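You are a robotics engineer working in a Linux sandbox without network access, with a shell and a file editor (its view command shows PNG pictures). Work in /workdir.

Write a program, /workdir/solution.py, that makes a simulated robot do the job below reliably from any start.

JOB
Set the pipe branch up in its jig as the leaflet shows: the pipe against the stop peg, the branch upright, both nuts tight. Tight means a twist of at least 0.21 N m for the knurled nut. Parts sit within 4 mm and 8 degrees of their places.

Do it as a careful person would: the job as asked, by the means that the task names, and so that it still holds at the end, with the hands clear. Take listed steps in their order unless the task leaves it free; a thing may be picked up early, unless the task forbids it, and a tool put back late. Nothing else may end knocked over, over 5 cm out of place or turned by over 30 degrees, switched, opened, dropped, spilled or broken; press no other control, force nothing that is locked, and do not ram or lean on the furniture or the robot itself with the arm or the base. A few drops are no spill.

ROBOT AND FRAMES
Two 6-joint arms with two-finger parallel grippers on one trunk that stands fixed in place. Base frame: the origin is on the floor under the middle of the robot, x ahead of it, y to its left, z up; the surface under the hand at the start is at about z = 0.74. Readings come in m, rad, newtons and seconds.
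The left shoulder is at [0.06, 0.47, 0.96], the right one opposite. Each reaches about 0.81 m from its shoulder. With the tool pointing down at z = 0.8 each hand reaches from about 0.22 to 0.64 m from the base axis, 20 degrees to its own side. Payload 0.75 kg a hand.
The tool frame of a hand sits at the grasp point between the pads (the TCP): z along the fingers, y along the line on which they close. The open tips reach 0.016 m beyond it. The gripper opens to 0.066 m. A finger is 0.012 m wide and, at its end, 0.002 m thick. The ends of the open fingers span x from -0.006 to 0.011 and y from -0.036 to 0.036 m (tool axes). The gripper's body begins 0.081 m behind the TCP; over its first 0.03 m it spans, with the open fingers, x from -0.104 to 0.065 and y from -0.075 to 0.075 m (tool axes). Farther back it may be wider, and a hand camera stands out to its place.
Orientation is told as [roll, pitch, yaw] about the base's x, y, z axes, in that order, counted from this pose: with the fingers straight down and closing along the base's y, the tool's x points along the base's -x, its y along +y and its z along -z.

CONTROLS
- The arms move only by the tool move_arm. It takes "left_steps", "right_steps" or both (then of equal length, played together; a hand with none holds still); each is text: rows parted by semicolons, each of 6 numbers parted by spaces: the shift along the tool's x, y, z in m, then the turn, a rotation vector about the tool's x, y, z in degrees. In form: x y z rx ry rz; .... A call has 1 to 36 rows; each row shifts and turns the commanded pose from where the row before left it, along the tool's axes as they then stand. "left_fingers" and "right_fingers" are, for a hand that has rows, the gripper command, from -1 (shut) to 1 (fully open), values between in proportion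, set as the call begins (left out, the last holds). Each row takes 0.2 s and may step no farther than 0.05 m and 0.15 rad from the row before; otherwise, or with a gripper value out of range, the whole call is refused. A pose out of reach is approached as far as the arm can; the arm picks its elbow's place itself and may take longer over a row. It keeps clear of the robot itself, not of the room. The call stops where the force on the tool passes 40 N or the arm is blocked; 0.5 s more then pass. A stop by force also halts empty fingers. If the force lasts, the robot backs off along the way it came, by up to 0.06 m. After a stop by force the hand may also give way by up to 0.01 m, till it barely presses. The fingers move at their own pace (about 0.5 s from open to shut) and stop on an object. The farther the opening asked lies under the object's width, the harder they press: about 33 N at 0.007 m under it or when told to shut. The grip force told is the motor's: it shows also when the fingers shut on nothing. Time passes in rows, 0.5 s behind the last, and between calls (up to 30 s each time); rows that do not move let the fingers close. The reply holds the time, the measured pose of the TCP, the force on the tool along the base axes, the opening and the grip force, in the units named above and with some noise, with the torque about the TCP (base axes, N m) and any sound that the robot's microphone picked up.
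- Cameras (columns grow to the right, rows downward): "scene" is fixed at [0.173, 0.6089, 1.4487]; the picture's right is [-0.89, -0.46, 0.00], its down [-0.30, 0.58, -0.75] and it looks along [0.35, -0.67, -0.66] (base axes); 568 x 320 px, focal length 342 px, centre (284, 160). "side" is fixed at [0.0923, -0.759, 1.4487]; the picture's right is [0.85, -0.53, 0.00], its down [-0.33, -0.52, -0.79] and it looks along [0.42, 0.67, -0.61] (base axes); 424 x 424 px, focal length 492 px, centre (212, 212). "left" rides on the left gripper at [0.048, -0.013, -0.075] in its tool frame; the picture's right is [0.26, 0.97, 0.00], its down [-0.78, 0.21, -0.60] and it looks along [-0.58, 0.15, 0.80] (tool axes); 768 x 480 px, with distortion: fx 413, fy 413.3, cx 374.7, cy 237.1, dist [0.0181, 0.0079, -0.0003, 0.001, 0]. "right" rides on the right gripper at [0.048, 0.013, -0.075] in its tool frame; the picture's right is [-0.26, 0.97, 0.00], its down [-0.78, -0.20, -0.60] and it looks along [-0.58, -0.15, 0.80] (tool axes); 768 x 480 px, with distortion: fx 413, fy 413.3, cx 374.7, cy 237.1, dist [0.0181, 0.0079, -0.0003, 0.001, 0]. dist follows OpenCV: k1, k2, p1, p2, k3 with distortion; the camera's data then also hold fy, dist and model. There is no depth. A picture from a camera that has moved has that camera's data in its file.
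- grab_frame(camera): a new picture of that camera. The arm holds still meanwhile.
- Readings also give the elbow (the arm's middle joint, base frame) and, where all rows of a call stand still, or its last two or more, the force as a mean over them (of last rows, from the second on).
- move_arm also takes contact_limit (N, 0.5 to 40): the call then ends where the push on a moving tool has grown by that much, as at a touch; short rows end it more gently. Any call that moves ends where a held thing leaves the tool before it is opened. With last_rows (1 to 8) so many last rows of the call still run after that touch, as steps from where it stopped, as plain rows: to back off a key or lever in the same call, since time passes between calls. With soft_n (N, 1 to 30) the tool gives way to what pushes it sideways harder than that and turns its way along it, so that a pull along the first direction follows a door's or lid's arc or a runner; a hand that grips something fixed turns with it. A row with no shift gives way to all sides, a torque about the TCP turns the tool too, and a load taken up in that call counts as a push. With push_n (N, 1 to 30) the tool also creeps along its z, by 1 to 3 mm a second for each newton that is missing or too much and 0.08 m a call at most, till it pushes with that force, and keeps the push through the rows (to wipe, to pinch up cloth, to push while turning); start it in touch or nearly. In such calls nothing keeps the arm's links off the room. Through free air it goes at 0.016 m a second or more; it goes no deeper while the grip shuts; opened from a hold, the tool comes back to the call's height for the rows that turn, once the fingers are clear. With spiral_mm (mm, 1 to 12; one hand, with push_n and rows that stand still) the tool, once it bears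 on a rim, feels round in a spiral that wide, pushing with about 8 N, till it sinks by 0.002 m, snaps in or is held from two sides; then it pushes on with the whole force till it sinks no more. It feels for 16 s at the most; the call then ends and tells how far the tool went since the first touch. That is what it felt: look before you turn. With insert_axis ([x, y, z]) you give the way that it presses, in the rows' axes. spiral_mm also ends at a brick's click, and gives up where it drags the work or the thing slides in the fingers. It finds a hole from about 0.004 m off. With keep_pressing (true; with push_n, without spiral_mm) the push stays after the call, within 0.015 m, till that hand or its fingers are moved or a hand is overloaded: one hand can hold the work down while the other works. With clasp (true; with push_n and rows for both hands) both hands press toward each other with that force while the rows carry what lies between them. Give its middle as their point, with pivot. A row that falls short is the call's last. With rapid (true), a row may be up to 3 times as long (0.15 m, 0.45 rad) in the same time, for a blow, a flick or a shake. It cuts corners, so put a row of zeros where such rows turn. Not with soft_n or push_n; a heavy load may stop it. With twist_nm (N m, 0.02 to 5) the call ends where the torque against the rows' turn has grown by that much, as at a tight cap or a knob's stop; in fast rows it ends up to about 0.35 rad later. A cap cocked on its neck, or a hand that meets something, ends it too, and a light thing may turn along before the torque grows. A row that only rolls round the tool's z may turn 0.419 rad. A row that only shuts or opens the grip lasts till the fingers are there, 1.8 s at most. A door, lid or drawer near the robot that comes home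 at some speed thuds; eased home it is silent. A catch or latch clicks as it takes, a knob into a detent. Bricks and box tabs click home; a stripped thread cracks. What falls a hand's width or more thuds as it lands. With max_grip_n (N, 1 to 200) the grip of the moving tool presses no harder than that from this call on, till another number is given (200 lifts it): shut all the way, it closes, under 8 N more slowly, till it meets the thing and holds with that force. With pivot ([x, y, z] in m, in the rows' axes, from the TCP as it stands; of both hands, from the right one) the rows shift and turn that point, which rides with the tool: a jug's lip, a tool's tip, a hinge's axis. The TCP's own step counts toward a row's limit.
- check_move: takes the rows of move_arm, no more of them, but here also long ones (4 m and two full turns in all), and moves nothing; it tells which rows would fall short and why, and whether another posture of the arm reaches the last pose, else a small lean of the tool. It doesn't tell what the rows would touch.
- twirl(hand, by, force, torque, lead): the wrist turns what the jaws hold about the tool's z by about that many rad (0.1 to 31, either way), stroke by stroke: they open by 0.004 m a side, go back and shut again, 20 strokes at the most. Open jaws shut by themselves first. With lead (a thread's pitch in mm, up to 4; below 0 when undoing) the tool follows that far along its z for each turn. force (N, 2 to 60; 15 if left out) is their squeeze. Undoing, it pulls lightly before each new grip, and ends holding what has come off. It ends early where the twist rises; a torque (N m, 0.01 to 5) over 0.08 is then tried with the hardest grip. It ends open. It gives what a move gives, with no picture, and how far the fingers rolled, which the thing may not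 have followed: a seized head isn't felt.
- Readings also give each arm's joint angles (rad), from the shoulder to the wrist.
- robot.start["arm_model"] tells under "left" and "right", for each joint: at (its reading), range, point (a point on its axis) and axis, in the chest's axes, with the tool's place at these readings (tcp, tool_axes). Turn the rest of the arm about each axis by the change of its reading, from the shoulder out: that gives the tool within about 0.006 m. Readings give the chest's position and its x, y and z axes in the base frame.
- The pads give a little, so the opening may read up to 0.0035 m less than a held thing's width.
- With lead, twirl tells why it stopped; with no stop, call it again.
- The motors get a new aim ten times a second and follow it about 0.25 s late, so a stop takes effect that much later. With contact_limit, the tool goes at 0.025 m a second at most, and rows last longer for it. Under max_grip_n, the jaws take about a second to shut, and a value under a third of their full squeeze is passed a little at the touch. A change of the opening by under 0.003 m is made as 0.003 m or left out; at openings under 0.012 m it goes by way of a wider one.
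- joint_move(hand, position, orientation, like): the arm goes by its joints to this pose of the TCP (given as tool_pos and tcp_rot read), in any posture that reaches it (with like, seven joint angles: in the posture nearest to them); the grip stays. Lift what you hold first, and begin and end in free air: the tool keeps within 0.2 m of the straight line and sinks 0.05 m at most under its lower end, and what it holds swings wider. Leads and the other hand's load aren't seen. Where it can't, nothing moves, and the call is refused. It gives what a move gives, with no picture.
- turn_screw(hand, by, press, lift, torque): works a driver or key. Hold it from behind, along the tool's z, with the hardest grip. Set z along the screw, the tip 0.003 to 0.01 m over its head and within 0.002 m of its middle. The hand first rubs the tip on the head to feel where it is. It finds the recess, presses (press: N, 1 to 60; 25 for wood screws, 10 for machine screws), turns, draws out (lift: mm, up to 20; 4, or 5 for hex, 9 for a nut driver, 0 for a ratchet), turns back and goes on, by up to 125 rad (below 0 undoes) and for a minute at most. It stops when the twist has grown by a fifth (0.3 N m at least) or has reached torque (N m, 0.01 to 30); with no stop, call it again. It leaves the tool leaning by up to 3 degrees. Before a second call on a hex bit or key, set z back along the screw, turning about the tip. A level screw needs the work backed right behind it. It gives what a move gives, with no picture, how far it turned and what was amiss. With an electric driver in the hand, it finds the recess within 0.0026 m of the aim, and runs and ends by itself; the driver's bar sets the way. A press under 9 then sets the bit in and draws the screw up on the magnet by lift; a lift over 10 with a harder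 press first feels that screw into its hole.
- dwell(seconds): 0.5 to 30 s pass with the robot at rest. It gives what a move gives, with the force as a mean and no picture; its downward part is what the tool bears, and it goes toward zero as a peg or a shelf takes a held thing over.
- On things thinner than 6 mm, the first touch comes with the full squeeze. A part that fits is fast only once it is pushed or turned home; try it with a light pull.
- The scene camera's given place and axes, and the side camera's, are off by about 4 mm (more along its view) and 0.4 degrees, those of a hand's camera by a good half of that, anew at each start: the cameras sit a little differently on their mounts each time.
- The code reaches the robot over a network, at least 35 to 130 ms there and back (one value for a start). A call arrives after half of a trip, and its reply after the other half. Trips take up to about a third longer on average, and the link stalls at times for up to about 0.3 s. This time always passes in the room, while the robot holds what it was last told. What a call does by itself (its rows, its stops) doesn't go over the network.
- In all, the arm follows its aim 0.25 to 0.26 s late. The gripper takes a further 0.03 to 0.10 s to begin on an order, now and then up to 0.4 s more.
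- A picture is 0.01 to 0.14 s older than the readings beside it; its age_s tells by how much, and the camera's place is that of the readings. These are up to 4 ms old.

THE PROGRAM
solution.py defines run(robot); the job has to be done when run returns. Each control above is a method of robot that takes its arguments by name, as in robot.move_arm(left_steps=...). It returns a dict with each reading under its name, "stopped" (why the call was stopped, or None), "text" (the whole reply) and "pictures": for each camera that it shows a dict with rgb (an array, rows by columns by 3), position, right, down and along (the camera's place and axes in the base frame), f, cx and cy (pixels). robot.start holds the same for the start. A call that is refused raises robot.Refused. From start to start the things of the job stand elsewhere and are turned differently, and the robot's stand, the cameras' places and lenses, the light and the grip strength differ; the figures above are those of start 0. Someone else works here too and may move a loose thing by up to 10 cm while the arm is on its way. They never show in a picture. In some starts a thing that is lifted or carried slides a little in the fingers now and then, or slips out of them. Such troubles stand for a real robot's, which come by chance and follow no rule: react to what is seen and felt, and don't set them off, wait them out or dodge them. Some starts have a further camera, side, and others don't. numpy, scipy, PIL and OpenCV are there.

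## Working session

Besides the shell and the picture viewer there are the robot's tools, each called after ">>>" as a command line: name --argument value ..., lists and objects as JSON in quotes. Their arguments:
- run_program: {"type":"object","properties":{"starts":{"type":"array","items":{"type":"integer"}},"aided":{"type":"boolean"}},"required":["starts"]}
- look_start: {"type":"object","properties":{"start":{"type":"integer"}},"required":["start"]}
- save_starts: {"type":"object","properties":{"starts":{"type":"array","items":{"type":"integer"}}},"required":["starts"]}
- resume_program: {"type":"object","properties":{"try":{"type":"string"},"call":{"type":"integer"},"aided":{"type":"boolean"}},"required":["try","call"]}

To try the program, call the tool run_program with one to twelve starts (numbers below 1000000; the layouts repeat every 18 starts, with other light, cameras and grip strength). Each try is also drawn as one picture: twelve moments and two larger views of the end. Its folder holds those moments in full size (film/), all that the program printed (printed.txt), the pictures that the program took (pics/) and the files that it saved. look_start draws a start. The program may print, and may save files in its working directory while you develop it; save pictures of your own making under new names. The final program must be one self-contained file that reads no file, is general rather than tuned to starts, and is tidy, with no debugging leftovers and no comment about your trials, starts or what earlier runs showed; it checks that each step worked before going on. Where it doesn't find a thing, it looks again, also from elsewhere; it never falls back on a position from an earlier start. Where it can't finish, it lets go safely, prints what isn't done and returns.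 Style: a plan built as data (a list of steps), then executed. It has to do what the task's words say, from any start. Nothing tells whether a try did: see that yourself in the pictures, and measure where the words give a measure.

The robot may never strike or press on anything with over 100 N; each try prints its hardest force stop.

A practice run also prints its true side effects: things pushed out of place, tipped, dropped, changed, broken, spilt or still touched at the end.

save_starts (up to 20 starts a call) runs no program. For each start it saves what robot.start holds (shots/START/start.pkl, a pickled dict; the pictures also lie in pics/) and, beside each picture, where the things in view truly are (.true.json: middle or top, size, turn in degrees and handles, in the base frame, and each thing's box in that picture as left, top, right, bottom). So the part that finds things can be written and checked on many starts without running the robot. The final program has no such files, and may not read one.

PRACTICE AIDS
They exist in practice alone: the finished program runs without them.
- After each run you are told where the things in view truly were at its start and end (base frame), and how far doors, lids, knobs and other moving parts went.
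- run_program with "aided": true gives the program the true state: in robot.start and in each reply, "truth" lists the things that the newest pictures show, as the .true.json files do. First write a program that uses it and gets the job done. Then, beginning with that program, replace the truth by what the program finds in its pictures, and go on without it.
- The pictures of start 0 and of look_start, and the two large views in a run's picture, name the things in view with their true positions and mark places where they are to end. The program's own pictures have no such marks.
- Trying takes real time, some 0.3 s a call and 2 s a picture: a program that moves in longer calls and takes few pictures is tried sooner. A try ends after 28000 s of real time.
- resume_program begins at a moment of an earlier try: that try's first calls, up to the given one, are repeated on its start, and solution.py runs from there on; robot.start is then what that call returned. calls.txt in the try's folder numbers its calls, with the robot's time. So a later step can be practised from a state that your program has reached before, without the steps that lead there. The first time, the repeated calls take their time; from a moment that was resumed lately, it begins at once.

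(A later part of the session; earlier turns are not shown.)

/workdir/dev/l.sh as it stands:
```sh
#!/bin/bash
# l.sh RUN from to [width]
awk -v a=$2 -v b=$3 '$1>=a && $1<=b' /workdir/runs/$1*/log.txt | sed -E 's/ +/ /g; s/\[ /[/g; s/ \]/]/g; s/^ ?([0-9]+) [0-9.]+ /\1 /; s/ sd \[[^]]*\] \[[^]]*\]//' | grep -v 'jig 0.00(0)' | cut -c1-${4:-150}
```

```bash
cd /workdir; dev/l.sh 035_start32 700 786 200 | grep -v '\] jig ' | cut -c1-175
```

```text
700 hover 12 over [2.1 -0.1 158.2] tilt7 roll-0 -> [2.9 1.1 168.3] tilt8 roll-0 lag [2.4 0.7 36.7] F [8.3 8.2 -1.3] w 55.8 miss 0 -7 8 -2 -5 2
701 [701] branch pipe 0.46(30) step [-0.1 0.1 0.4] [-2.6 1.8 -0.] -> [1.5 0.3 88.1] h-14.4 l3.9
701 [701] flange 0.60(586) step [0. 0. -0.] [0.1 -0. 0.] -> [3.4 1.7 157.3] h0.1 l1.2
701 load True [3.4 1.7 157.3] h0.1 l1.2 | truth pipe flange [3. 2. 166.] err [0.3 -0.4 0.3] yaw 90.0 tilt 1
702 inch (0 0 0 -3 -12 2)>(0 -2 2 -2 -11 0) [4.1 2.2 169.8] tilt8 roll-0 lag [2.8 1.6 35.7] F [2.6 2.8 -3.6] w 55.8
703 inch (-0 53 0 -2 -5 2)>(-2 9 2 -3 -7 -1) [5.7 1.3 164.2] tilt8 roll-0 lag [2. 1.7 11.1] F [-7.3 -6.3 -3.3] w 55.8
704 inch (2 4 0 -0 -1 2)>(2 1 0 0 -2 1) [5.1 2.4 163.7] tilt8 roll-0 lag [1.6 1.9 8.9] F [-1.9 -2.6 -1.7] w 55.8
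704 crept 0.2 5.5
704 SINK
705 inch (0 3 0 0 0 0)>(0 0 3 0 -8 0) [5.8 3.1 163.] tilt9 roll-0 lag [0.8 1.1 7.8] F [1. 0.6 0.5] w 55.8
706 inch (0 3 0 -0 4 0)>(0 4 0 0 5 0) [4.9 2.2 160.5] tilt8 roll-0 lag [1.1 1.2 8.2] F [-2.6 -3.2 -0.7] w 55.8
707 inch (0 3 0 0 0 0)>(0 2 0 0 -2 0) [5.1 2.4 159.4] tilt8 roll-0 lag [0.8 0.9 6.5] F [1.8 1.4 -0.1] w 55.8
708 inch (0 3 0 0 0 0)>(0 0 0 1 2 0) [4.6 2.3 159.4] tilt8 roll-0 lag [1.3 1.2 5.5] F [-2.8 -1.8 2.3] w 55.8
709 inch (0 3 0 0 0 0)>(0 0 0 0 -2 0) [4.9 2.5 159.4] tilt8 roll-0 lag [0.8 0.8 3.5] F [1.5 1.8 8.4] w 55.8
710 [710] flange 0.59(586) step [0. -0. -0.] [-0. 0.1 -0.] -> [5.4 2.6 147.6] h0.0 l1.2
710 load True [5.4 2.6 147.6] h0.0 l1.2 | truth pipe flange [5. 3. 156.] err [0.3 -0.6 0.6] yaw 90.0 tilt 1
710 SUNK [0.1 -0. 12.3] Fz 8.4
711 [711] flange 0.60(586) step [0. -0. -0.] [-0. -0. 0.] -> [5.4 2.6 147.6] h0.0 l1.2
711 load True [5.4 2.6 147.6] h0.0 l1.2 | truth pipe flange [5. 3. 156.] err [0.3 -0.5 0.6] yaw 90.0 tilt 1
712 glide to [4.6 1.9 179.2] tilt8 roll-0 -> [4.3 1.2 178.] tilt8 roll-0 lag [2.2 2.5 41.4] F [0.4 0.4 -4.4] w 55.8
712 BRING
713 go right [4.7 2.1 188.2] tilt7 roll-0 -> [4. 1.4 187.] tilt7 roll-0 lag [2.1 2.3 11.7] F [-7.5 -7.7 -4.3] w 55.8 q [43.3 46.3 41.3 4.1 85.2 -0.4]
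714 [714] branch pipe 0.46(29) step [-1.3 -1.3 0.3] [1. -1.2 -0.] -> [0.2 -0.4 88.4] h-14.4 l3.0
714 [714] flange 0.60(587) step [-0. -0. 0.] [-0.1 0. -0.] -> [4.5 1.8 175.4] h-0.2 l0.1
714 load True [4.5 1.8 175.4] h-0.2 l0.1 | truth pipe flange [4. 2. 184.] err [0.5 -0.2 0.4] yaw 90.0 tilt 0
715 hover 12 over [2.5 0.9 158.2] tilt7 roll-0 -> [3.7 1.2 169.6] tilt8 roll-0 lag [0.7 2.1 35.7] F [9.2 8.4 -1.1] w 55.8 miss 1 -2 2 -0 -2 1
716 [716] branch pipe 0.55(30) step [0. 0. 0.6] [-2.6 2.9 -0.] -> [0.5 -0.3 88.7] h-14.4 l6.7
716 [716] flange 0.62(587) step [0. 0. -0.] [0. 0. 0.] -> [4.3 1.7 158.2] h-0.0 l1.3
716 load True [4.3 1.7 158.2] h-0.0 l1.3 | truth pipe flange [4. 2. 167.] err [0.2 -0.4 0.2] yaw 90.0 tilt 1
717 inch (-0 0 0 -1 -17 -1)>(0 2 -2 -2 -9 0) [5.2 2.4 169.9] tilt9 roll-0 lag [2.5 3. 35.9] F [4.3 3.8 -2.2] w 55.8
718 inch (-1 52 0 1 -7 -1)>(0 7 3 0 -14 0) [6.5 3.8 165.3] tilt9 roll-0 lag [1.9 1.7 9.5] F [-3.6 -3.4 -1.3] w 55.8
719 inch (-1 5 0 0 1 -1)>(0 0 0 0 -1 0) [6.7 3.9 165.3] tilt9 roll-0 lag [1.6 0.7 7.] F [-0.8 -1. -0.5] w 55.8
720 inch (-1 5 0 0 2 -1)>(0 8 2 1 5 -2) [5.1 2.7 159.9] tilt8 roll-0 lag [2.1 1.7 9.8] F [-6. -4.8 -2.9] w 55.8
721 inch (-1 0 0 0 -4 -1)>(0 0 -2 0 0 0) [5.4 3. 160.5] tilt8 roll-0 lag [3. 1.7 10.] F [-5.6 -4.7 -2.4] w 55.8
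722 inch (-1 0 0 0 -2 -1)>(-2 7 -8 0 5 0) [6.5 2.4 158.9] tilt8 roll-0 lag [2.9 1.3 10.9] F [-3.2 -3.7 -1.2] w 55.8
722 crept 0.5 0.7
722 SINK
723 inch (0 6 0 0 0 0)>(0 0 0 0 -9 0) [7.8 3.7 159.2] tilt8 roll-0 lag [1.3 0. 7.1] F [1.2 0.1 8.3] w 55.8
724 [724] flange 0.61(587) step [0. 0. -0.] [0. -0.1 0.] -> [8.3 4.4 148.1] h-0.1 l1.7
724 load True [8.3 4.4 148.1] h-0.1 l1.7 | truth pipe flange [8. 4. 157.] err [0.2 0.2 0.1] yaw 90.0 tilt 1
724 SUNK [1.4 1. 12.8] Fz 8.3
725 [725] flange 0.61(587) step [-0. -0. -0.] [-0. 0. -0.] -> [8.3 4.4 148.1] h-0.1 l1.7
725 load True [8.3 4.4 148.1] h-0.1 l1.7 | truth pipe flange [8. 4. 157.] err [0.1 0.2 0.1] yaw 90.0 tilt 1
726 glide to [7.4 3.6 179.2] tilt8 roll-0 -> [7.5 3.3 179.1] tilt8 roll-0 lag [2.5 1.8 40.9] F [2.1 2.9 -4.4] w 55.8
726 BRING
727 go right [6.9 3.3 188.2] tilt7 roll-0 -> [7.2 3. 187.1] tilt7 roll-0 lag [1.4 1.2 10.9] F [-7.1 -7.9 -4.2] w 55.8 q [43.2 47.7 38.6 4.2 86.5 -0.7]
728 [728] branch pipe 0.44(35) step [-0.5 -0.4 0.1] [-0.2 -1.2 -0.] -> [0. -0.5 88.8] h-14.3 l6.4
728 [728] flange 0.61(584) step [-0. -0. 0.] [-0.1 0. -0.] -> [7.8 3.2 176.] h0.0 l0.2
728 load True [7.8 3.2 176.] h0.0 l0.2 | truth pipe flange [8. 3. 185.] err [-0.2 0.2 0.] yaw 90.0 tilt 1
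729 hover 12 over [5.6 3.7 158.2] tilt7 roll-0 -> [6.9 4.9 169.8] tilt8 roll-0 lag [0.4 2. 36.6] F [8.6 8. -0.5] w 55.8 miss -0 -6 9 1 -6 -1
730 [730] branch pipe 0.50(25) step [-1. -0.8 0.1] [0.7 1.3 -0.] -> [-0.8 -0.9 89.] h-14.4 l6.4
730 [730] flange 0.63(586) step [-0. 0. -0.] [-0. 0.1 -0.] -> [6.7 5.5 157.7] h-0.1 l1.0
730 load True [6.7 5.5 157.7] h-0.1 l1.0 | truth pipe flange [7. 6. 166.] err [-0.4 -0.6 0.7] yaw 90.0 tilt 1
731 inch (-2 54 0 0 4 -3)>(1 5 10 0 -2 -0) [4.1 3.9 163.5] tilt7 roll-0 lag [2.5 1.3 10.7] F [-7.2 -6.8 -2.8] w 55.8
732 inch (-3 0 0 0 -2 -3)>(-2 5 -7 0 4 0) [5.1 3.4 162.8] tilt7 roll-0 lag [2.6 0.8 11.1] F [-7. -6.6 -4.3] w 55.8
733 inch (-1 2 0 0 -0 -1)>(-1 0 -1 0 2 -2) [5.4 2.8 163.1] tilt7 roll-0 lag [2.7 0.5 10.] F [-0.2 -0.8 -1.3] w 55.8
733 crept 0.5 5.0
733 SINK
734 inch (0 3 0 0 0 0)>(0 0 7 0 -9 -2) [5.6 3. 161.1] tilt7 roll-0 lag [2.3 0.6 10.2] F [-0.3 -0.3 -0.8] w 55.8
735 inch (0 3 0 0 0 0)>(-2 0 3 0 -3 0) [6.4 2.2 160.2] tilt7 roll-0 lag [2.3 0.8 9.3] F [-3.4 -1.5 -1.4] w 55.8
736 inch (1 3 0 -0 1 1)>(2 4 -5 -1 6 0) [5.4 2.6 159.4] tilt7 roll-0 lag [2.1 1.1 8.1] F [-6.5 -5.4 -0.9] w 55.8
737 inch (0 3 0 0 0 0)>(0 2 0 0 0 0) [5.3 2.5 158.2] tilt7 roll-0 lag [2. 0.8 6.1] F [-0.4 -0.6 3.2] w 55.8
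738 inch (0 3 0 0 0 0)>(0 0 0 1 0 0) [5.1 2.7 158.2] tilt7 roll-0 lag [1.9 0.5 4.2] F [-3.7 -5. 2.8] w 55.8
739 inch (0 3 0 0 0 0)>(0 0 0 0 0 0) [5.1 2.7 158.2] tilt7 roll-0 lag [1.7 0.4 2.2] F [-0.2 -0.7 7.3] w 55.8
739 SUNK [-0.3 0.3 11.] Fz 7.3
740 [740] flange 0.61(587) step [0. 0. 0.] [0. -0. -0.] -> [5.7 2.8 147.5] h-0.1 l0.1
740 load True [5.7 2.8 147.5] h-0.1 l0.1 | truth pipe flange [6. 3. 156.] err [-0.2 -0.2 0.5] yaw 90.0 tilt 0
741 glide to [5.1 2.2 179.2] tilt7 roll-0 -> [5.4 1.3 176.4] tilt6 roll-0 lag [2.4 1.5 12.8] F [-8. -7. -4.2] w 55.8
741 BRING
742 go right [4.1 1.5 188.2] tilt7 roll-0 -> [5. 0.6 186.3] tilt7 roll-0 lag [0.3 2.3 42.1] F [0.5 -0.6 -5.3] w 55.8 q [43.2 46.6 40.9 4.1 85.5 -0.6]
743 [743] branch pipe 0.53(22) step [-0.5 -0.6 0.1] [0.4 -1.1 -0.] -> [-1.4 -1.2 89.1] h-14.4 l5.8
743 [743] flange 0.60(588) step [-0. -0. -0.] [-0. 0. -0.] -> [5.5 0.8 175.2] h-0.0 l0.3
743 load True [5.5 0.8 175.2] h-0.0 l0.3 | truth pipe flange [5. 1. 184.] err [0.5 -0.2 0.2] yaw 90.0 tilt 1
744 hover 12 over [2.7 1.1 158.2] tilt7 roll-0 -> [3.2 3. 170.] tilt8 roll-0 lag [0.6 1.9 35.8] F [8.5 7.8 -2.3] w 55.8 miss -2 -6 11 1 -8 -1
745 [745] branch pipe 0.54(12) step [0.2 0.4 -0.] [0.5 -0.6 0.] -> [-1.4 -1.2 89.1] h-14.4 l5.8
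745 [745] flange 0.61(587) step [0. 0. -0.] [0.1 -0. 0.] -> [3.6 3.3 158.] h0.0 l1.1
745 load True [3.6 3.3 158.] h0.0 l1.1 | truth pipe flange [3. 3. 167.] err [0.5 0.2 0.] yaw 90.0 tilt 1
746 inch (-1 56 0 -1 0 -1)>(1 -1 18 -4 -18 1) [2.8 2.1 165.3] tilt8 roll-0 lag [1.8 0.9 8.3] F [2.1 1.1 0.6] w 55.8
747 inch (-2 5 0 2 1 -1)>(0 12 -6 2 14 0) [0.9 0.8 160.] tilt7 roll-0 lag [2.6 1.6 9.9] F [-6.6 -6. -3.4] w 55.8
748 inch (-1 0 0 0 -7 -2)>(0 6 -7 0 2 0) [1.5 1.3 158.8] tilt7 roll-0 lag [3.4 1.4 10.8] F [-7.5 -4.9 -3.4] w 55.8
749 inch (-2 0 0 0 -3 -2)>(0 0 -2 0 0 0) [1.8 1.6 159.5] tilt7 roll-0 lag [4.3 1. 11.2] F [-7. -6.4 -2.9] w 55.8
750 inch (-2 0 0 0 -1 -2)>(-2 1 0 0 -16 -2) [4.9 3.1 159.3] tilt8 roll-0 lag [2.4 -0.8 11.1] F [3.6 3.2 7.5] w 55.8
751 inch (0 0 0 -0 12 0)>(0 0 0 3 11 -2) [2.9 2. 159.1] tilt7 roll-0 lag [2.4 -1.1 10.9] F [-2.5 -0.8 1.5] w 55.8
752 inch (-1 0 0 0 3 -1)>(0 0 0 0 0 0) [2.9 2. 159.1] tilt7 roll-0 lag [2.1 -1.7 10.8] F [-1.8 -2.2 1.3] w 55.8
753 inch (-1 0 0 0 3 -1)>(-1 0 0 2 -2 -1) [3.3 2.1 159.1] tilt7 roll0 lag [1.7 -2.4 10.9] F [6.3 7.8 9.] w 55.8
754 inch (-1 0 0 0 4 -1)>(0 -1 2 0 4 0) [2.4 1.3 159.] tilt7 roll0 lag [1.8 -2.7 10.7] F [4.4 5.6 5.9] w 55.8
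754 crept 0.4 0.8
754 SINK
754 SUNK [-0.3 0.2 11.8] Fz 5.9
755 [755] flange 0.62(586) step [-0. -0. 0.] [-0. 0. -0.] -> [3.1 1.9 147.6] h0.0 l0.3
755 load True [3.1 1.9 147.6] h0.0 l0.3 | truth pipe flange [3. 2. 156.] err [0.1 -0.2 0.6] yaw 90.0 tilt 0
756 glide to [2.5 1.3 179.2] tilt7 roll0 -> [3.8 -2. 178.5] tilt7 roll-0 lag [2.8 2.9 41.3] F [-0.2 -0.9 -5.4] w 55.8
756 BRING
757 go right [4.6 2.3 188.2] tilt7 roll-0 -> [3. 3.1 186.9] tilt7 roll-0 lag [2.2 1.9 11.9] F [-7.5 -6.7 -4.2] w 55.8 q [43.5 46.6 40.8 4.2 85.5 -0.1]
758 [758] branch pipe 0.55(19) step [-0.7 -0.2 0.1] [0.4 0.2 -0.] -> [-1.4 -1.2 89.1] h-14.4 l5.8
758 [758] flange 0.61(587) step [-0. 0. 0.] [-0. 0. -0.] -> [2.8 3.9 175.5] h-0.3 l0.3
758 load True [2.8 3.9 175.5] h-0.3 l0.3 | truth pipe flange [3. 4. 184.] err [-0.1 -0.1 0.5] yaw 90.0 tilt 1
759 hover 12 over [4.7 2.3 158.2] tilt7 roll-0 -> [5.9 3. 169.6] tilt8 roll-0 lag [2.2 1. 36.3] F [8.4 7.7 -1.1] w 55.8 miss 0 -4 6 1 -4 4
760 [760] branch pipe 0.57(17) step [-0.5 -0.5 0.1] [-1.1 0.7 -0.] -> [-1.4 -1.2 89.1] h-14.4 l5.8
760 [760] flange 0.62(582) step [0. 0. -0.] [0. -0. 0.] -> [6.7 3.1 157.7] h0.1 l1.1
760 load True [6.7 3.1 157.7] h0.1 l1.1 | truth pipe flange [6. 3. 166.] err [0.5 0. 0.7] yaw 90.0 tilt 1
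761 inch (1 54 0 -0 -0 3)>(1 1 10 -1 -7 -1) [4.9 2.1 165.6] tilt8 roll-0 lag [1.6 1.6 8.9] F [-2. -2.5 -1.4] w 55.8
762 inch (0 5 0 1 -2 4)>(0 12 -4 0 2 5) [4.7 2. 160.] tilt7 roll-0 lag [2.1 2.2 11.5] F [-7.6 -7.3 -3.7] w 55.8
762 crept 0.5 1.8
762 SINK
763 inch (0 3 0 0 0 0)>(0 2 -3 0 3 0) [4.6 1.9 159.7] tilt7 roll-0 lag [2. 2. 9.7] F [-1. 0. -1.4] w 55.8
764 inch (0 3 0 0 0 0)>(-2 0 1 0 -7 0) [6.3 2. 159.6] tilt7 roll-0 lag [1. 1.5 8.3] F [3. 2.1 5.7] w 55.8
764 SUNK [1.8 -0.3 12.3] Fz 5.7
765 [765] flange 0.60(586) step [-0. 0. 0.] [0. 0. 0.] -> [6.3 2.6 147.5] h-0.2 l0.5
765 load True [6.3 2.6 147.5] h-0.2 l0.5 | truth pipe flange [6. 3. 156.] err [0.3 -0.4 0.5] yaw 90.0 tilt 0
766 glide to [5.6 2. 179.2] tilt7 roll-0 -> [5.4 1.3 175.9] tilt7 roll-0 lag [2. 2.1 13.7] F [-7.7 -6.1 -4.] w 55.8
766 BRING
767 go right [2.1 0.8 188.2] tilt7 roll-0 -> [0.7 2.1 187.2] tilt7 roll-0 lag [1.3 1.5 41.1] F [-0.9 -0.4 -3.9] w 55.8 q [43.6 45.8 42.2 4.1 84.9 -0.3]
768 [768] branch pipe 0.47(21) step [0.4 0.2 0.2] [-3.1 -0.2 -0.] -> [-0.9 -1.1 89.2] h-14.3 l8.1
768 [768] flange 0.60(587) step [-0. -0. 0.] [-0.1 0. -0.] -> [1.1 2.2 175.9] h0.1 l0.2
768 load True [1.1 2.2 175.9] h0.1 l0.2 | truth pipe flange [1. 2. 184.] err [0.2 0.2 0.9] yaw 90.0 tilt 1
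769 hover 12 over [3.3 4. 158.2] tilt7 roll-0 -> [4.3 5.6 174.] tilt8 roll-0 lag [1.7 1.3 32.7] F [8.7 7.6 -0.8] w 55.8 miss -1 1 11 0 -8 5
770 [770] branch pipe 0.54(18) step [-1.1 -0.8 0.1] [0.5 1.7 -0.] -> [-0.9 -1.1 89.2] h-14.3 l8.1
770 [770] flange 0.62(586) step [-0. 0. -0.] [-0. 0. 0.] -> [4.5 5.6 159.6] h0.3 l1.2
770 load True [4.5 5.6 159.6] h0.3 l1.2 | truth pipe flange [4. 6. 168.] err [0.4 -0.5 0.6] yaw 90.0 tilt 1
771 inch (-0 49 0 -1 -1 4)>(-2 3 5 -1 -9 6) [4.8 4.4 168.3] tilt8 roll-0 lag [1.1 1.6 9.] F [2.3 1.5 0.1] w 55.8
772 inch (1 8 0 0 2 -1)>(0 9 0 0 5 0) [3.7 3.3 162.9] tilt7 roll-0 lag [1.1 2.5 9.7] F [-0.5 -0.1 -1.5] w 55.8
773 inch (1 2 0 -0 -3 1)>(2 0 0 0 -1 0) [3. 4.3 163.] tilt7 roll-0 lag [0.9 2.6 8.8] F [-0.4 0.5 -1.2] w 55.8
774 inch (-1 2 0 0 -2 -1)>(0 2 2 0 -2 0) [2.9 4.2 161.2] tilt7 roll-0 lag [1.6 2. 7.8] F [-0.9 -0.2 -0.9] w 55.8
775 inch (-1 0 0 0 -2 -1)>(0 2 0 0 -2 0) [3. 4.4 160.1] tilt7 roll-0 lag [2.2 2.1 9.2] F [-3.8 -3.9 -2.] w 55.8
775 crept 0.5 1.9
775 SINK
776 inch (0 3 0 0 0 0)>(0 1 0 0 0 0) [3. 4.4 159.5] tilt7 roll-0 lag [1.8 2. 8.6] F [-1.8 -1.8 -1.9] w 55.8
777 inch (0 3 0 0 0 0)>(0 2 0 0 -2 0) [3.2 4.6 158.4] tilt7 roll-0 lag [1.3 1.6 6.7] F [-0.7 -1.4 4.8] w 55.8
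778 inch (0 3 0 0 0 0)>(0 2 -5 0 4 0) [3.3 4.7 158.8] tilt7 roll-0 lag [1.2 1.4 4.7] F [-6.6 -7.2 0.] w 55.8
779 inch (0 3 0 0 0 0)>(0 0 -2 0 2 0) [3.3 4.7 159.4] tilt7 roll-0 lag [0.9 1.4 2.8] F [-2.4 -2.2 4.6] w 55.8
780 inch (0 3 0 0 0 0)>(0 0 0 0 -2 0) [3.6 5. 159.4] tilt7 roll-0 lag [1. 1. 0.7] F [-6.2 -5.8 4.] w 55.8
781 inch (-1 3 0 0 3 -1)>(0 2 -2 0 2 0) [3.5 4.9 158.8] tilt7 roll-0 lag [0.8 0.4 -1.3] F [-5.1 -4.7 4.9] w 55.8
782 inch (-1 3 0 0 3 -1)>(0 0 0 0 0 0) [3.5 4.9 158.8] tilt7 roll-0 lag [0.5 -0.3 -3.3] F [-4.5 -3. 7.4] w 55.8
782 SUNK [0.3 1. 11.6] Fz 7.4
783 [783] flange 0.60(588) step [0. -0. -0.] [-0.1 0.1 -0.] -> [4. 5. 147.4] h-0.1 l0.1
783 load True [4. 5. 147.4] h-0.1 l0.1 | truth pipe flange [4. 5. 156.] err [-0.1 -0.1 0.4] yaw 90.0 tilt 0
784 glide to [3.3 4.4 179.2] tilt7 roll-0 -> [3.7 3.4 177.] tilt7 roll-0 lag [2.3 1.6 13.2] F [-5.8 -6.4 -3.9] w 55.8
784 !! insert: the flange does not go into its place
784 FREE_HAND
785 fingers None grip 32.7 -> [3.8 3.5 177.4] tilt7 roll-0 lag [2.1 1.6 12.2] F [-6.4 -7.1 -4.3] w 55.8
786 glide to [3.8 3.5 207.4] tilt7 roll-0 -> [3.4 3.4 206.] tilt7 roll-0 lag [1.8 1.2 11.] F [-9.2 -8.3 -4.6] w 55.8
786 SET_DOWN
786 BRING
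```

```bash
cd /workdir; dev/l.sh 035_start32 670 701 200 | grep -v '\] jig ' | grep -E 'branch|SITS|go |PLUMB' | cut -c1-175; dev/l.sh 035_start32 800 861 200 | grep -E 'branch|SITS|go |PLUMB|SUNK|load True' | cut -c1-175; python dev/ov.py 035_start32 699 701 714 716 -z
```

```text
673 [673] branch pipe 0.60(228) step [-1. 0.8 0.1] [0.8 1. 0.] -> [0.6 0.3 86.9] h-14.6 l0.9
673 load True [0.6 0.3 86.9] h-14.6 l0.9 | truth short branch pipe [1. 0. 117.] err [-0. -0. -0.1] yaw -28.0 tilt 0
673 PLUMB
680 [680] branch pipe 0.52(175) step [-0.8 1.3 1.4] [-0.3 -0.3 -0.] -> [0.6 0.6 87.8] h-14.4 l0.3
680 SITS True [0.6 0.6 87.8] h-14.4 l0.3 | truth short branch pipe [1. 0. 117.] err [-0.2 0.5 0.8] yaw -27.0 tilt 0
681 go left [-142.6 49.1 157.3] tilt8 roll0 -> [-142. 50. 156.5] tilt8 roll-0 lag [0.2 -3.4 8.3] F [-4.2 8. -0.5] w 66.0 q [59.6 40.5 58.6 2.6 76.8 -43.4]
683 go left [-209.6 6.8 157.3] tilt8 roll0 -> [-209.9 6.9 156.6] tilt8 roll0 lag [-0.4 -3.4 7.9] F [-1.6 8.7 -1.2] w 66.0 q [71.2 42.6 54.8 -8. 77.8 40.]
685 go left [-217.4 534.7 349.8] tilt0 roll-0 -> [-217.5 534.8 350.1] tilt0 roll-0 lag [-3.4 -0.5 3.2] F [2.4 -0.2 2.3] w 66.0 q [0.5 -29.7 110.6 -3.2 100.1 2.7]
686 go right [-155.9 -22.4 82.5] tilt7 roll-0 -> [-156.4 -22.7 85.] tilt7 roll-0 lag [0.4 1.6 -0.5] F [0.7 1.2 1.6] w 66.0 q [56.9 27. 96.7 -0.9 49.9 33.]
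698 go right [0.4 0.3 188.3] tilt7 roll-0 -> [-0.8 -0.6 188.] tilt7 roll-0 lag [3.1 2.5 10.7] F [-7.7 -7.2 -4.2] w 55.8 q [43.5 44.8 43.9 4.2 84.3 0.]
699 [699] branch pipe 0.34(34) step [0.8 -0.4 0.2] [-0.4 1.2 -0.] -> [1.3 0.1 87.8] h-14.4 l1.2
701 [701] branch pipe 0.46(30) step [-0.1 0.1 0.4] [-2.6 1.8 -0.] -> [1.5 0.3 88.1] h-14.4 l3.9
800 go right [-206.7 -25. 160.] tilt4 roll0 -> [-205.9 -23.6 160.7] tilt4 roll0 lag [-0.3 3.6 20.7] F [2. 2.1 -1.6] w 66.0 q [61.8 17.5 95.7 1. 63.3 48.4]
802 go right [-162.2 -87.1 155.5] tilt8 roll0 -> [-161.7 -86.5 156.4] tilt8 roll0 lag [1.9 0.7 15.1] F [3.9 4.3 -0.4] w 66.0 q [48.7 10.9 106.7 10.1 55.5 -39.2]
804 go right [-156.7 -33.8 81.3] tilt15 roll-0 -> [-156.1 -32.4 83.3] tilt15 roll-0 lag [-0.6 -0.1 -0.4] F [0.9 0.4 1.9] w 66.0 q [54.5 21.6 107.8 4.6 34.8 -2.6]
814 load True [-148.1 -16.3 40.8] h-17.2 l0.6 | truth pipe flange [-148. -16. 49.] err [-0.2 -0.4 0.8] yaw 73.0 tilt 0
815 go right [4.9 4.4 189.9] tilt14 roll-0 -> [5.4 1.8 188.3] tilt14 roll0 lag [2. 3.6 13.2] F [-6.9 -5.6 -3.9] w 55.8 q [40.5 40.3 53. 12.5 74.3 -34.4]
816 [816] branch pipe 0.47(64) step [-0.1 -1.9 0.3] [3.4 -2.7 -0.] -> [-1.3 -2.7 89.5] h-14.2 l3.8
816 load True [5.2 2.6 174.1] h-0.1 l0.5 | truth pipe flange [5. 3. 183.] err [0.2 -0.3 0.1] yaw 90.0 tilt 1
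818 [818] branch pipe 0.69(22) step [0.4 0.5 0.1] [0.7 -0.4 0.] -> [-0.9 -2.5 89.5] h-14.2 l3.4
818 load True [1.5 0.9 157.7] h0.1 l1.0 | truth pipe flange [1. 1. 166.] err [0.4 -0.2 0.7] yaw 90.0 tilt 1
834 SUNK [0.4 -0.5 12.] Fz 5.9
835 load True [0.6 0.4 147.4] h0.3 l0.0 | truth pipe flange [0. 1. 156.] err [0.6 -0.6 0.4] yaw 90.0 tilt 0
837 go right [1. 0.1 189.8] tilt15 roll-0 -> [1.7 -0.2 191.3] tilt15 roll-0 lag [0.6 2. 37.7] F [5.1 4.2 -2.2] w 55.8 q [40.7 38.5 55.7 12.3 72.8 -34.3]
838 [838] branch pipe 0.61(38) step [-0.4 -0.2 0.] [-0.6 0.7 -0.] -> [-1.3 -2.5 89.5] h-14.2 l4.1
838 load True [0.9 0.9 178.] h-0.1 l0.2 | truth pipe flange [1. 1. 187.] err [-0.1 -0.1 0.] yaw 90.0 tilt 0
840 [840] branch pipe 0.76(25) step [0.3 0.2 0.2] [0.8 -0.6 0.] -> [-1.1 -2.5 89.6] h-14.2 l3.6
840 load True [2.5 1.8 160.3] h0.0 l1.0 | truth pipe flange [2. 2. 169.] err [0.3 -0.3 0.3] yaw 90.0 tilt 1
851 SUNK [0.7 0.1 0.2] Fz 6.5
852 load True [1.3 0.6 135.5] h0.1 l0.6 | truth pipe flange [1. 1. 144.] err [0.3 -0.3 0.5] yaw 90.0 tilt 0
852 PLUMB
861 SITS True [-0. -0.4 136.1] h0.1 l0.3 | truth pipe flange [0. 0. 144.] err [0. -0.4 1.1] yaw 90.0 tilt 0
```

View /workdir/v/a.png

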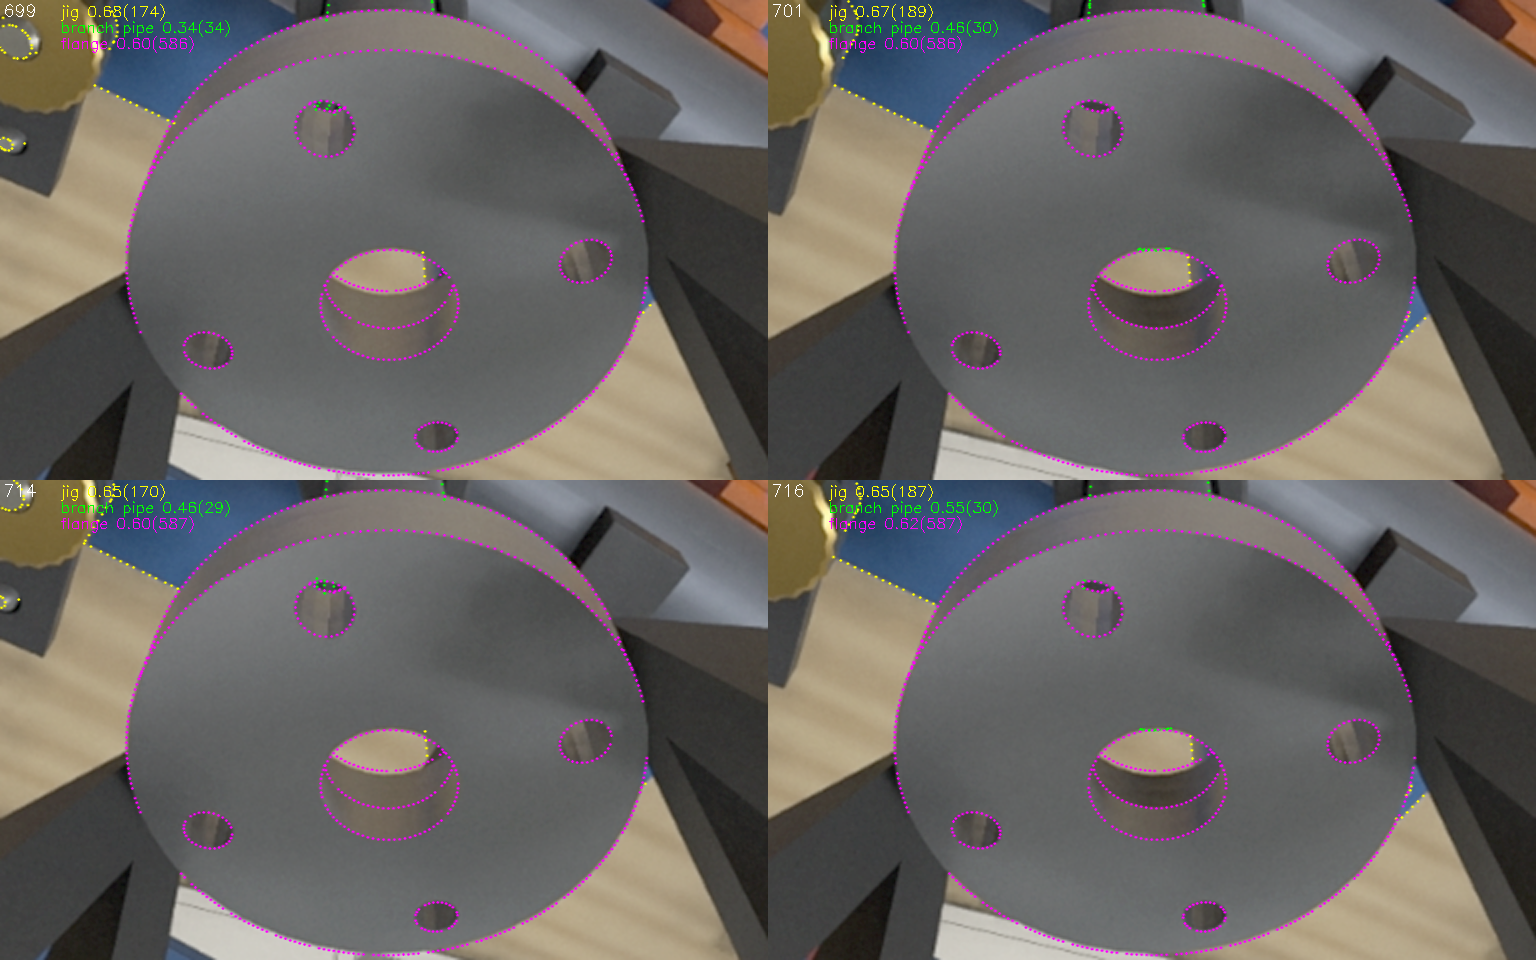

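```bash
cd /workdir; for r in runs/035_* runs/029_*; do echo -n "$(basename $r): "; for p in "4 5 pipe" "9 10 saddle" "10 11 branch pipe"; do set -- $p; a=$1; b=$2; shift; shift; echo -n " | $*: "; sed -n "/STEP $a /,/STEP $b \|SITS/p" $r/log.txt | grep -E "\] $* [0-9]" | sed -E 's/.* ([0-9.]+\([0-9]+\)).* l([0-9.]+) .*/\1l\2/' | head -6 | tr '\n' ' '; done; echo; done | cut -c1-260; for r in runs/035_* runs/029_*; do echo -n "$(basename $r): ";  for k in 0 1 2 3 4 5 6 7 8 9 10; do echo -n "$(sed -n "/STEP $k /,/STEP $((k+1)) /p" $r/log.txt | grep -c SUNK)/$(sed -n "/STEP $k /,/STEP $((k+1)) /p" $r/log.txt | grep -c 'PICK') "; done; echo; done
```

```text
035_start22:  | pipe: 0.78(163)l0.3 0.74(134)l1.7  | saddle: 0.63(53)l1.1 0.55(66)l0.9  | branch pipe: 0.44(92)l0.4 0.69(33)l0.3 
035_start24:  | pipe: 0.63(242)l0.2 0.65(244)l0.1  | saddle: 0.65(50)l0.3 0.51(69)l0.7  | branch pipe: 0.51(174)l1.2 0.63(35)l1.1 
035_start28:  | pipe: 0.70(259)l0.1 0.71(263)l0.8  | saddle: 0.73(39)l0.3 0.69(69)l0.3  | branch pipe: 0.52(179)l1.1 0.71(28)l1.1 
035_start29:  | pipe: 0.83(202)l0.3 0.85(184)l0.5  | saddle: 0.76(59)l0.3 0.55(102)l0.8  | branch pipe: 0.62(222)l1.2 0.46(134)l1.0 
035_start30:  | pipe: 0.70(105)l0.3 0.68(121)l0.4  | saddle: 0.74(75)l0.6 0.56(104)l0.6  | branch pipe: 0.58(153)l0.8 0.60(49)l0.9 
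035_start32:  | pipe: 0.76(165)l0.3 0.83(148)l0.4  | saddle: 0.00(0)l0.4 0.00(0)l0.4  | branch pipe: 0.34(34)l1.2 0.46(30)l3.9 0.46(29)l3.0 0.55(30)l6.7 0.44(35)l6.4 0.50(25)l6.4 
029_start19:  | pipe: 0.75(212)l0.7 0.82(199)l0.5  | saddle: 0.47(47)l1.2 0.50(74)l1.5  | branch pipe: 0.40(103)l2.1 0.41(100)l2.1 
029_start21:  | pipe: 0.66(195)l0.7 0.65(225)l0.8  | saddle: 0.49(60)l1.3 0.45(101)l1.6  | branch pipe: 0.50(168)l1.4 0.59(63)l0.9 0.51(182)l0.9 0.58(67)l0.5 
029_start22:  | pipe: 0.77(165)l0.3 0.76(162)l0.2  | saddle: 0.60(35)l1.2 0.39(68)l0.7  | branch pipe: 0.47(93)l0.1 0.61(27)l0.1 
029_start23:  | pipe: 0.69(172)l0.2 0.64(148)l1.5  | saddle: 0.48(80)l0.5 0.49(98)l0.3 0.51(82)l0.7 0.53(94)l1.0 0.51(80)l1.5 0.52(90)l1.3  | branch pipe: 0.60(94)l2.5 0.75(25)l2.4 0.60(101)l1.8 0.79(25)l1.7 0.65(106)l0.7 0.72(26)l0.6 
029_start24:  | pipe: 0.76(188)l0.3 0.74(183)l0.4  | saddle:  | branch pipe: 
029_start27:  | pipe: 0.80(164)l0.3 0.82(158)l0.3  | saddle: 0.35(25)l1.3 0.43(75)l0.3  | branch pipe: 0.59(152)l0.7 0.62(25)l0.8 
029_start28:  | pipe: 0.73(261)l1.7 0.65(267)l2.9  | saddle: 0.00(0)l0.1 0.70(39)l0.7  | branch pipe: 0.59(163)l0.7 0.72(36)l0.5 
029_start29:  | pipe:  | saddle:  | branch pipe: 
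029_start30:  | pipe: 0.71(90)l0.7 0.68(118)l0.9  | saddle: 0.45(130)l0.3 0.49(211)l1.2  | branch pipe: 0.56(121)l1.3 0.72(32)l1.1 
029_start31:  | pipe: 0.67(160)l0.2 0.70(152)l0.3  | saddle: 0.44(117)l0.1 0.40(129)l0.6  | branch pipe: 0.49(167)l0.8 0.60(53)l0.7 0.51(168)l0.6 0.47(85)l0.7 
029_start32:  | pipe: 0.76(163)l1.2 0.76(164)l1.2 0.82(133)l1.1  | saddle:  | branch pipe: 
029_start33:  | pipe: 0.82(343)l0.3 0.83(272)l0.2  | saddle: 0.67(67)l1.3 0.65(93)l1.3 0.76(77)l2.0 0.69(94)l2.1  | branch pipe: 0.55(201)l1.7 0.53(177)l1.9 
035_start22: 1/1 2/2 1/1 1/1 1/1 1/1 2/2 1/2 1/1 1/1 1/1 
035_start24: 1/1 1/1 2/2 1/2 1/2 2/2 2/2 1/1 1/1 1/1 1/1 
035_start28: 1/1 2/2 2/2 1/1 1/1 2/2 2/3 1/1 1/1 1/1 1/1 
035_start29: 1/1 2/2 2/2 1/1 1/1 1/1 2/2 1/1 1/1 1/1 1/1 
035_start30: 1/1 1/1 2/2 2/2 1/1 1/1 1/1 1/1 1/1 1/1 1/1 
035_start32: 1/1 1/1 2/2 1/1 1/1 1/1 1/1 2/2 1/1 1/1 9/2 
029_start19: 1/2 2/2 2/2 1/1 1/1 1/1 2/2 1/1 1/1 1/1 1/1 
029_start21: 1/1 2/2 2/2 1/1 1/1 2/2 1/1 1/2 1/2 1/1 2/1 
029_start22: 1/1 8/8 1/1 3/2 1/1 1/1 2/2 1/1 1/1 1/1 1/1 
029_start23: 1/2 1/1 1/1 2/2 1/1 1/1 2/2 1/1 1/1 4/1 3/1 
029_start24: 1/1 1/1 2/2 1/2 2/2 2/2 2/2 0/1 0/0 0/0 0/0 
029_start27: 1/1 2/2 2/2 1/1 1/1 1/1 2/2 1/1 1/1 1/1 1/1 
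029_start28: 1/1 2/3 2/2 1/1 1/1 2/2 3/3 1/1 1/1 1/1 1/1 
029_start29: 0/0 0/0 0/0 0/0 0/0 0/0 0/0 0/0 0/0 0/0 0/0 
029_start30: 1/1 1/1 2/2 8/8 2/2 1/1 2/2 1/1 1/1 1/1 1/1 
029_start31: 1/1 1/1 2/2 1/1 2/2 1/1 2/2 1/1 1/1 1/1 2/1 
029_start32: 1/1 3/5 2/3 1/1 2/2 0/1 0/0 0/0 0/0 0/0 0/0 
029_start33: 1/1 1/1 1/1 1/1 1/1 1/1 2/4 1/1 1/1 2/1 2/2 
```

```bash
cd /workdir; dev/l.sh 035_start32 292 306 230 | grep -v '\] jig \|\] strap' | cut -c1-220; sed -n 297,303p runs/035_start32/calls.txt | cut -c1-260; echo; dev/l.sh 035_start24 182 196 200 | grep -v '\] jig ' | cut -c1-175
```

```text
292 SITS True [34.3 -59.7 79.5] h0.1 l0.6 | truth clamp strap [34. -60. 84.] err [0.3 0.4 0.3] yaw -90.0 tilt 0
292 ===== STEP 6 left strap (real 426 s, cpu 66 s)
292 inspect strap [-248.8 444.4 0.] h1.5 l0.0
293 go right [-211.7 -405.3 351.2] tilt0 roll-0 -> [-210.5 -404.2 351.] tilt0 roll-0 lag [-4.6 -0.1 4.4] F [3.2 0.4 2.4] w 48.3 q [-0.9 -29.5 110.2 4.4 99. -0.3]
294 go left [-322.3 415.3 148.] tilt12 roll0 -> [-323.1 413.8 148.7] tilt12 roll-0 lag [1. 1. -2.] F [0.8 0.6 1.9] w 66.0 q [69.1 -35.5 154.7 -17. 60.6 89.7]
296 go left [-322.3 415.3 148.] tilt12 roll0 -> [-322.9 414.3 148.2] tilt12 roll-0 lag [1. 1. -1.5] F [-1.1 -0.9 1.9] w 66.0 q [68.9 -35.5 154.8 -17. 60.5 89.5]
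297 inspected False [-241.6 489.3 0.] h91.0 l0.0 | truth square tube leg [-6. 500. 55.] err [-235.6 -10.7 -50.2] yaw -90.0 tilt 0
297 inspect strap [-280.4 476.3 0.] h-97.4 l0.0
299 settle -> [-331.1 415.4 149.7] tilt12 roll-1 lag [0.7 -2.1 2.3] F [0.4 -0.7 1.5] w 66.0
299 !! go: the left arm was stopped: it does not get where it is told to
301 settle -> [-330.6 414.9 150.3] tilt12 roll-1 lag [0.6 -1.9 2.1] F [2.4 -1.6 -1.] w 66.0
301 !! go: the left arm was stopped: it does not get where it is told to
301 inspected False [-241.6 489.3 0.] h91.0 l0.0 | truth square tube leg [-6. 500. 55.] err [-235.6 -10.7 -50.2] yaw -90.0 tilt 0
301 inspect strap [-211.1 480.6 0.] h87.0 l0.0
302 go left [-261.4 527.9 153.1] tilt8 roll0 -> [-262.1 527.3 153.8] tilt8 roll0 lag [1.4 0.6 -1.9] F [-1.3 -0.5 2.] w 66.0 q [-5.3 -36.9 153.7 4.7 60.4 -61.3]
304 go left [-272.8 449.5 153.1] tilt8 roll0 -> [-273.2 450.3 153.] tilt8 roll0 lag [0.5 -0.9 -1.] F [1.1 -0.8 3.3] w 66.0 q [39. -34. 152.4 -11.1 58.4 60.6]
305 inspected False [-211.1 480.6 0.] h87.0 l0.0 | truth square tube leg [-6. 500. 55.] err [-205.1 -19.4 -50.2] yaw -90.0 tilt 0
305 survey
306 go left [-144.7 252.6 330.6] tilt16 roll0 -> [-146.5 252.6 329.7] tilt16 roll-0 lag [0.8 -2.1 5.4] F [-4. 4.6 -2.8] w 66.0 q [46.7 18.6 63.2 -2. 115.5 7.6]
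297 470.4 s grab_frame
298 473.2 s move_arm
299 474.0 s joint_move
300 475.1 s move_arm
301 475.9 s joint_move
302 481.0 s move_arm
303 481.1 s grab_frame

182 [180] pipe 0.64(208) step [0.9 -0.1 0.] [-0.1 0.1 -0.1] -> [-79. -412.4 22.] h90.8 l9.8
182 [182] pipe 0.68(218) step [-0.8 0.2 0.] [0.1 -0. 0.1] -> [-79. -412.8 22.1] h90.9 l9.9
182 [180] pipe 0.64(208) step [0.4 -0.1 -0.1] [-0.1 0. -0.1] -> [-79. -412.4 22.] h90.8 l9.8
182 [182] pipe 0.68(218) step [-0.8 0.2 0.] [0.1 -0. 0.1] -> [-79. -412.8 22.1] h90.9 l9.9
182 inspected True [-79. -412.8 22.1] h90.9 l9.9 | truth drilled pipe [-81. -412. 22.] err [2. -0.8 0.1] yaw 91.0 tilt 10
182 PLAN right final c10.5 w42 [-79. -412.8 22.1] tilt13 roll10 > [-0. -0.5 57.9] tilt21 roll20 goal [0. -0.5 57.9] h90.0 l0.0
182 PICK
183 go right [-91.1 -422.1 90.4] tilt13 roll10 -> [-92.2 -421.7 90.2] tilt12 roll10 lag [1.6 1.2 0.4] F [0. -0.4 2.] w 56.0 q [1. 11. 123.1 13.3 36.7 77.7]
184 [184] pipe 0.57(278) step [-0.4 -1.5 -1.7] [-1.4 0.8 -0.3] -> [-78.4 -412.9 20.9] h90.8 l8.7
185 glide to [-84.3 -416.7 50.1] tilt13 roll11 -> [-85.3 -416.6 48.4] tilt13 roll11 lag [2.1 1.1 1.8] F [-0.1 0.3 2.4] w 56.0
186 [186] pipe 0.63(348) step [0.3 0.3 0.7] [0.5 -0.3 0.] -> [-78.5 -412.7 21.5] h90.7 l9.2
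187 hover 6 over [-78.5 -412.7 21.5] tilt13 roll11 -> [-74. -412.6 28.9] tilt14 roll12 lag [6. 1.7 2.8] F [-3.4 0.4 1.3] w 56.0 miss 2 1 6 -5 -8 7
188 inch (2 13 0 -10 3 11)>(3 14 -2 -2 -11 3) [-73.8 -412.2 24.2] tilt14 roll12 lag [2.7 0.8 1.6] F [-0.3 0. 2.9] w 56.0
189 inch (-1 0 0 -10 15 11)>(2 0 0 -8 7 11) [-75.4 -411.8 23.9] tilt13 roll11 lag [1.2 0.7 1.7] F [-0.5 0.7 0.1] w 56.0
190 inch (-2 4 0 -4 9 1)>(-2 3 0 -4 14 -4) [-78.8 -412.3 22.2] tilt13 roll10 lag [2.1 -0.1 1.4] F [-3.5 0.7 2.3] w 56.0
190 crept 0.8 0.8
191 fingers 0 grip 22.2 -> [-75.6 -412.4 23.4] tilt13 roll11 lag [-0.8 -0.2 0.4] F [4.4 1.4 3.8] w 48.4
191 !! pick: the fingers did not close on the pipe
191 FREE_HAND
192 fingers None grip 21.8 -> [-75.6 -412.4 23.4] tilt13 roll11 lag [-0.8 -0.2 0.4] F [3.3 1.6 2.6] w 48.4
192 LET_GO
193 inch (-0 -9 -0 -0 -0 -0)>(0 0 -2 -3 3 4) [-75.3 -412.5 23.7] tilt13 roll11 lag [1.1 -0.2 3.8] F [3.9 2.8 -2.7] w 48.4
194 fingers 0.066 grip 0.1 -> [-76.1 -412.1 23.3] tilt13 roll11 lag [1.1 -0.4 3.9] F [-0.5 -0.1 -0.1] w 66.1
195 glide to [-81.5 -416. 52.6] tilt13 roll11 -> [-80.9 -415.8 53.3] tilt13 roll11 lag [4.3 -0.9 13.3] F [3.3 1.6 -2.8] w 66.1
196 glide to [-86.4 -419.7 92.5] tilt13 roll11 -> [-85.3 -420.6 93.9] tilt13 roll11 lag [7.6 -0.3 15.5] F [-1.4 0.8 -2.9] w 66.1
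196 inspect pipe [-78.5 -412.7 21.5] h90.7 l9.2
```

```bash
cd /workdir; grep -E "did not close|fingers 0 " runs/0{28,29,35}_*/log.txt | grep -B1 "did not close" | sed -E 's/ +/ /g' | cut -c1-200; dev/l.sh 035_start24 197 212 200 | grep -E 'inspected|fingers|load' | cut -c1-200; python dev/ov.py 035_start24 182 186 198 200; grep -A0 "grip" runs/035_start24/log.txt | grep "fingers 0 " | sed -E 's/.*grip ([0-9.]+).* w ([0-9.]+)/\1@\2/' | tr '\n' ' '
```

```text
runs/029_start24/log.txt: 190 293.8 fingers 0 grip 21.6 -> [ -75.2 -411.4 23. ] tilt13 roll11 lag [0.7 0.1 2.2] F [-1.1 -0.2 3.7] w 48.7
runs/029_start24/log.txt: 190 293.8 !! pick: the fingers did not close on the pipe
--
runs/035_start24/log.txt: 191 300.7 fingers 0 grip 22.2 -> [ -75.6 -412.4 23.4] tilt13 roll11 lag [-0.8 -0.2 0.4] F [4.4 1.4 3.8] w 48.4
runs/035_start24/log.txt: 191 300.7 !! pick: the fingers did not close on the pipe
200 inspected True [-88.7 -413.1 21.7] h91.3 l22.1 | truth drilled pipe [-90. -413. 21.] err [1.3 -0.1 0.7] yaw 91.0 tilt 23
209 fingers 0 grip 21.9 -> [-88.6 -425.2 21.8] tilt25 roll-12 lag [2.6 -0. 2.7] F [-2.7 1.3 2.] w 42.9
211 load True [-88.2 -412.2 61.6] h91.1 l21.9 | truth drilled pipe [-90. -412. 62.] err [1.8 -0.2 -0.4] yaw 91.0 tilt 23
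21.8@23.8 22.0@51.6 22.3@14.8 22.4@15.1 22.2@48.4 21.9@42.9 21.8@33.1 21.6@21.5 22.1@21.5 22.1@21.5 21.9@21.5 22.3@28.4 21.9@28.7 22.5@20.3 22.1@55.7 
```

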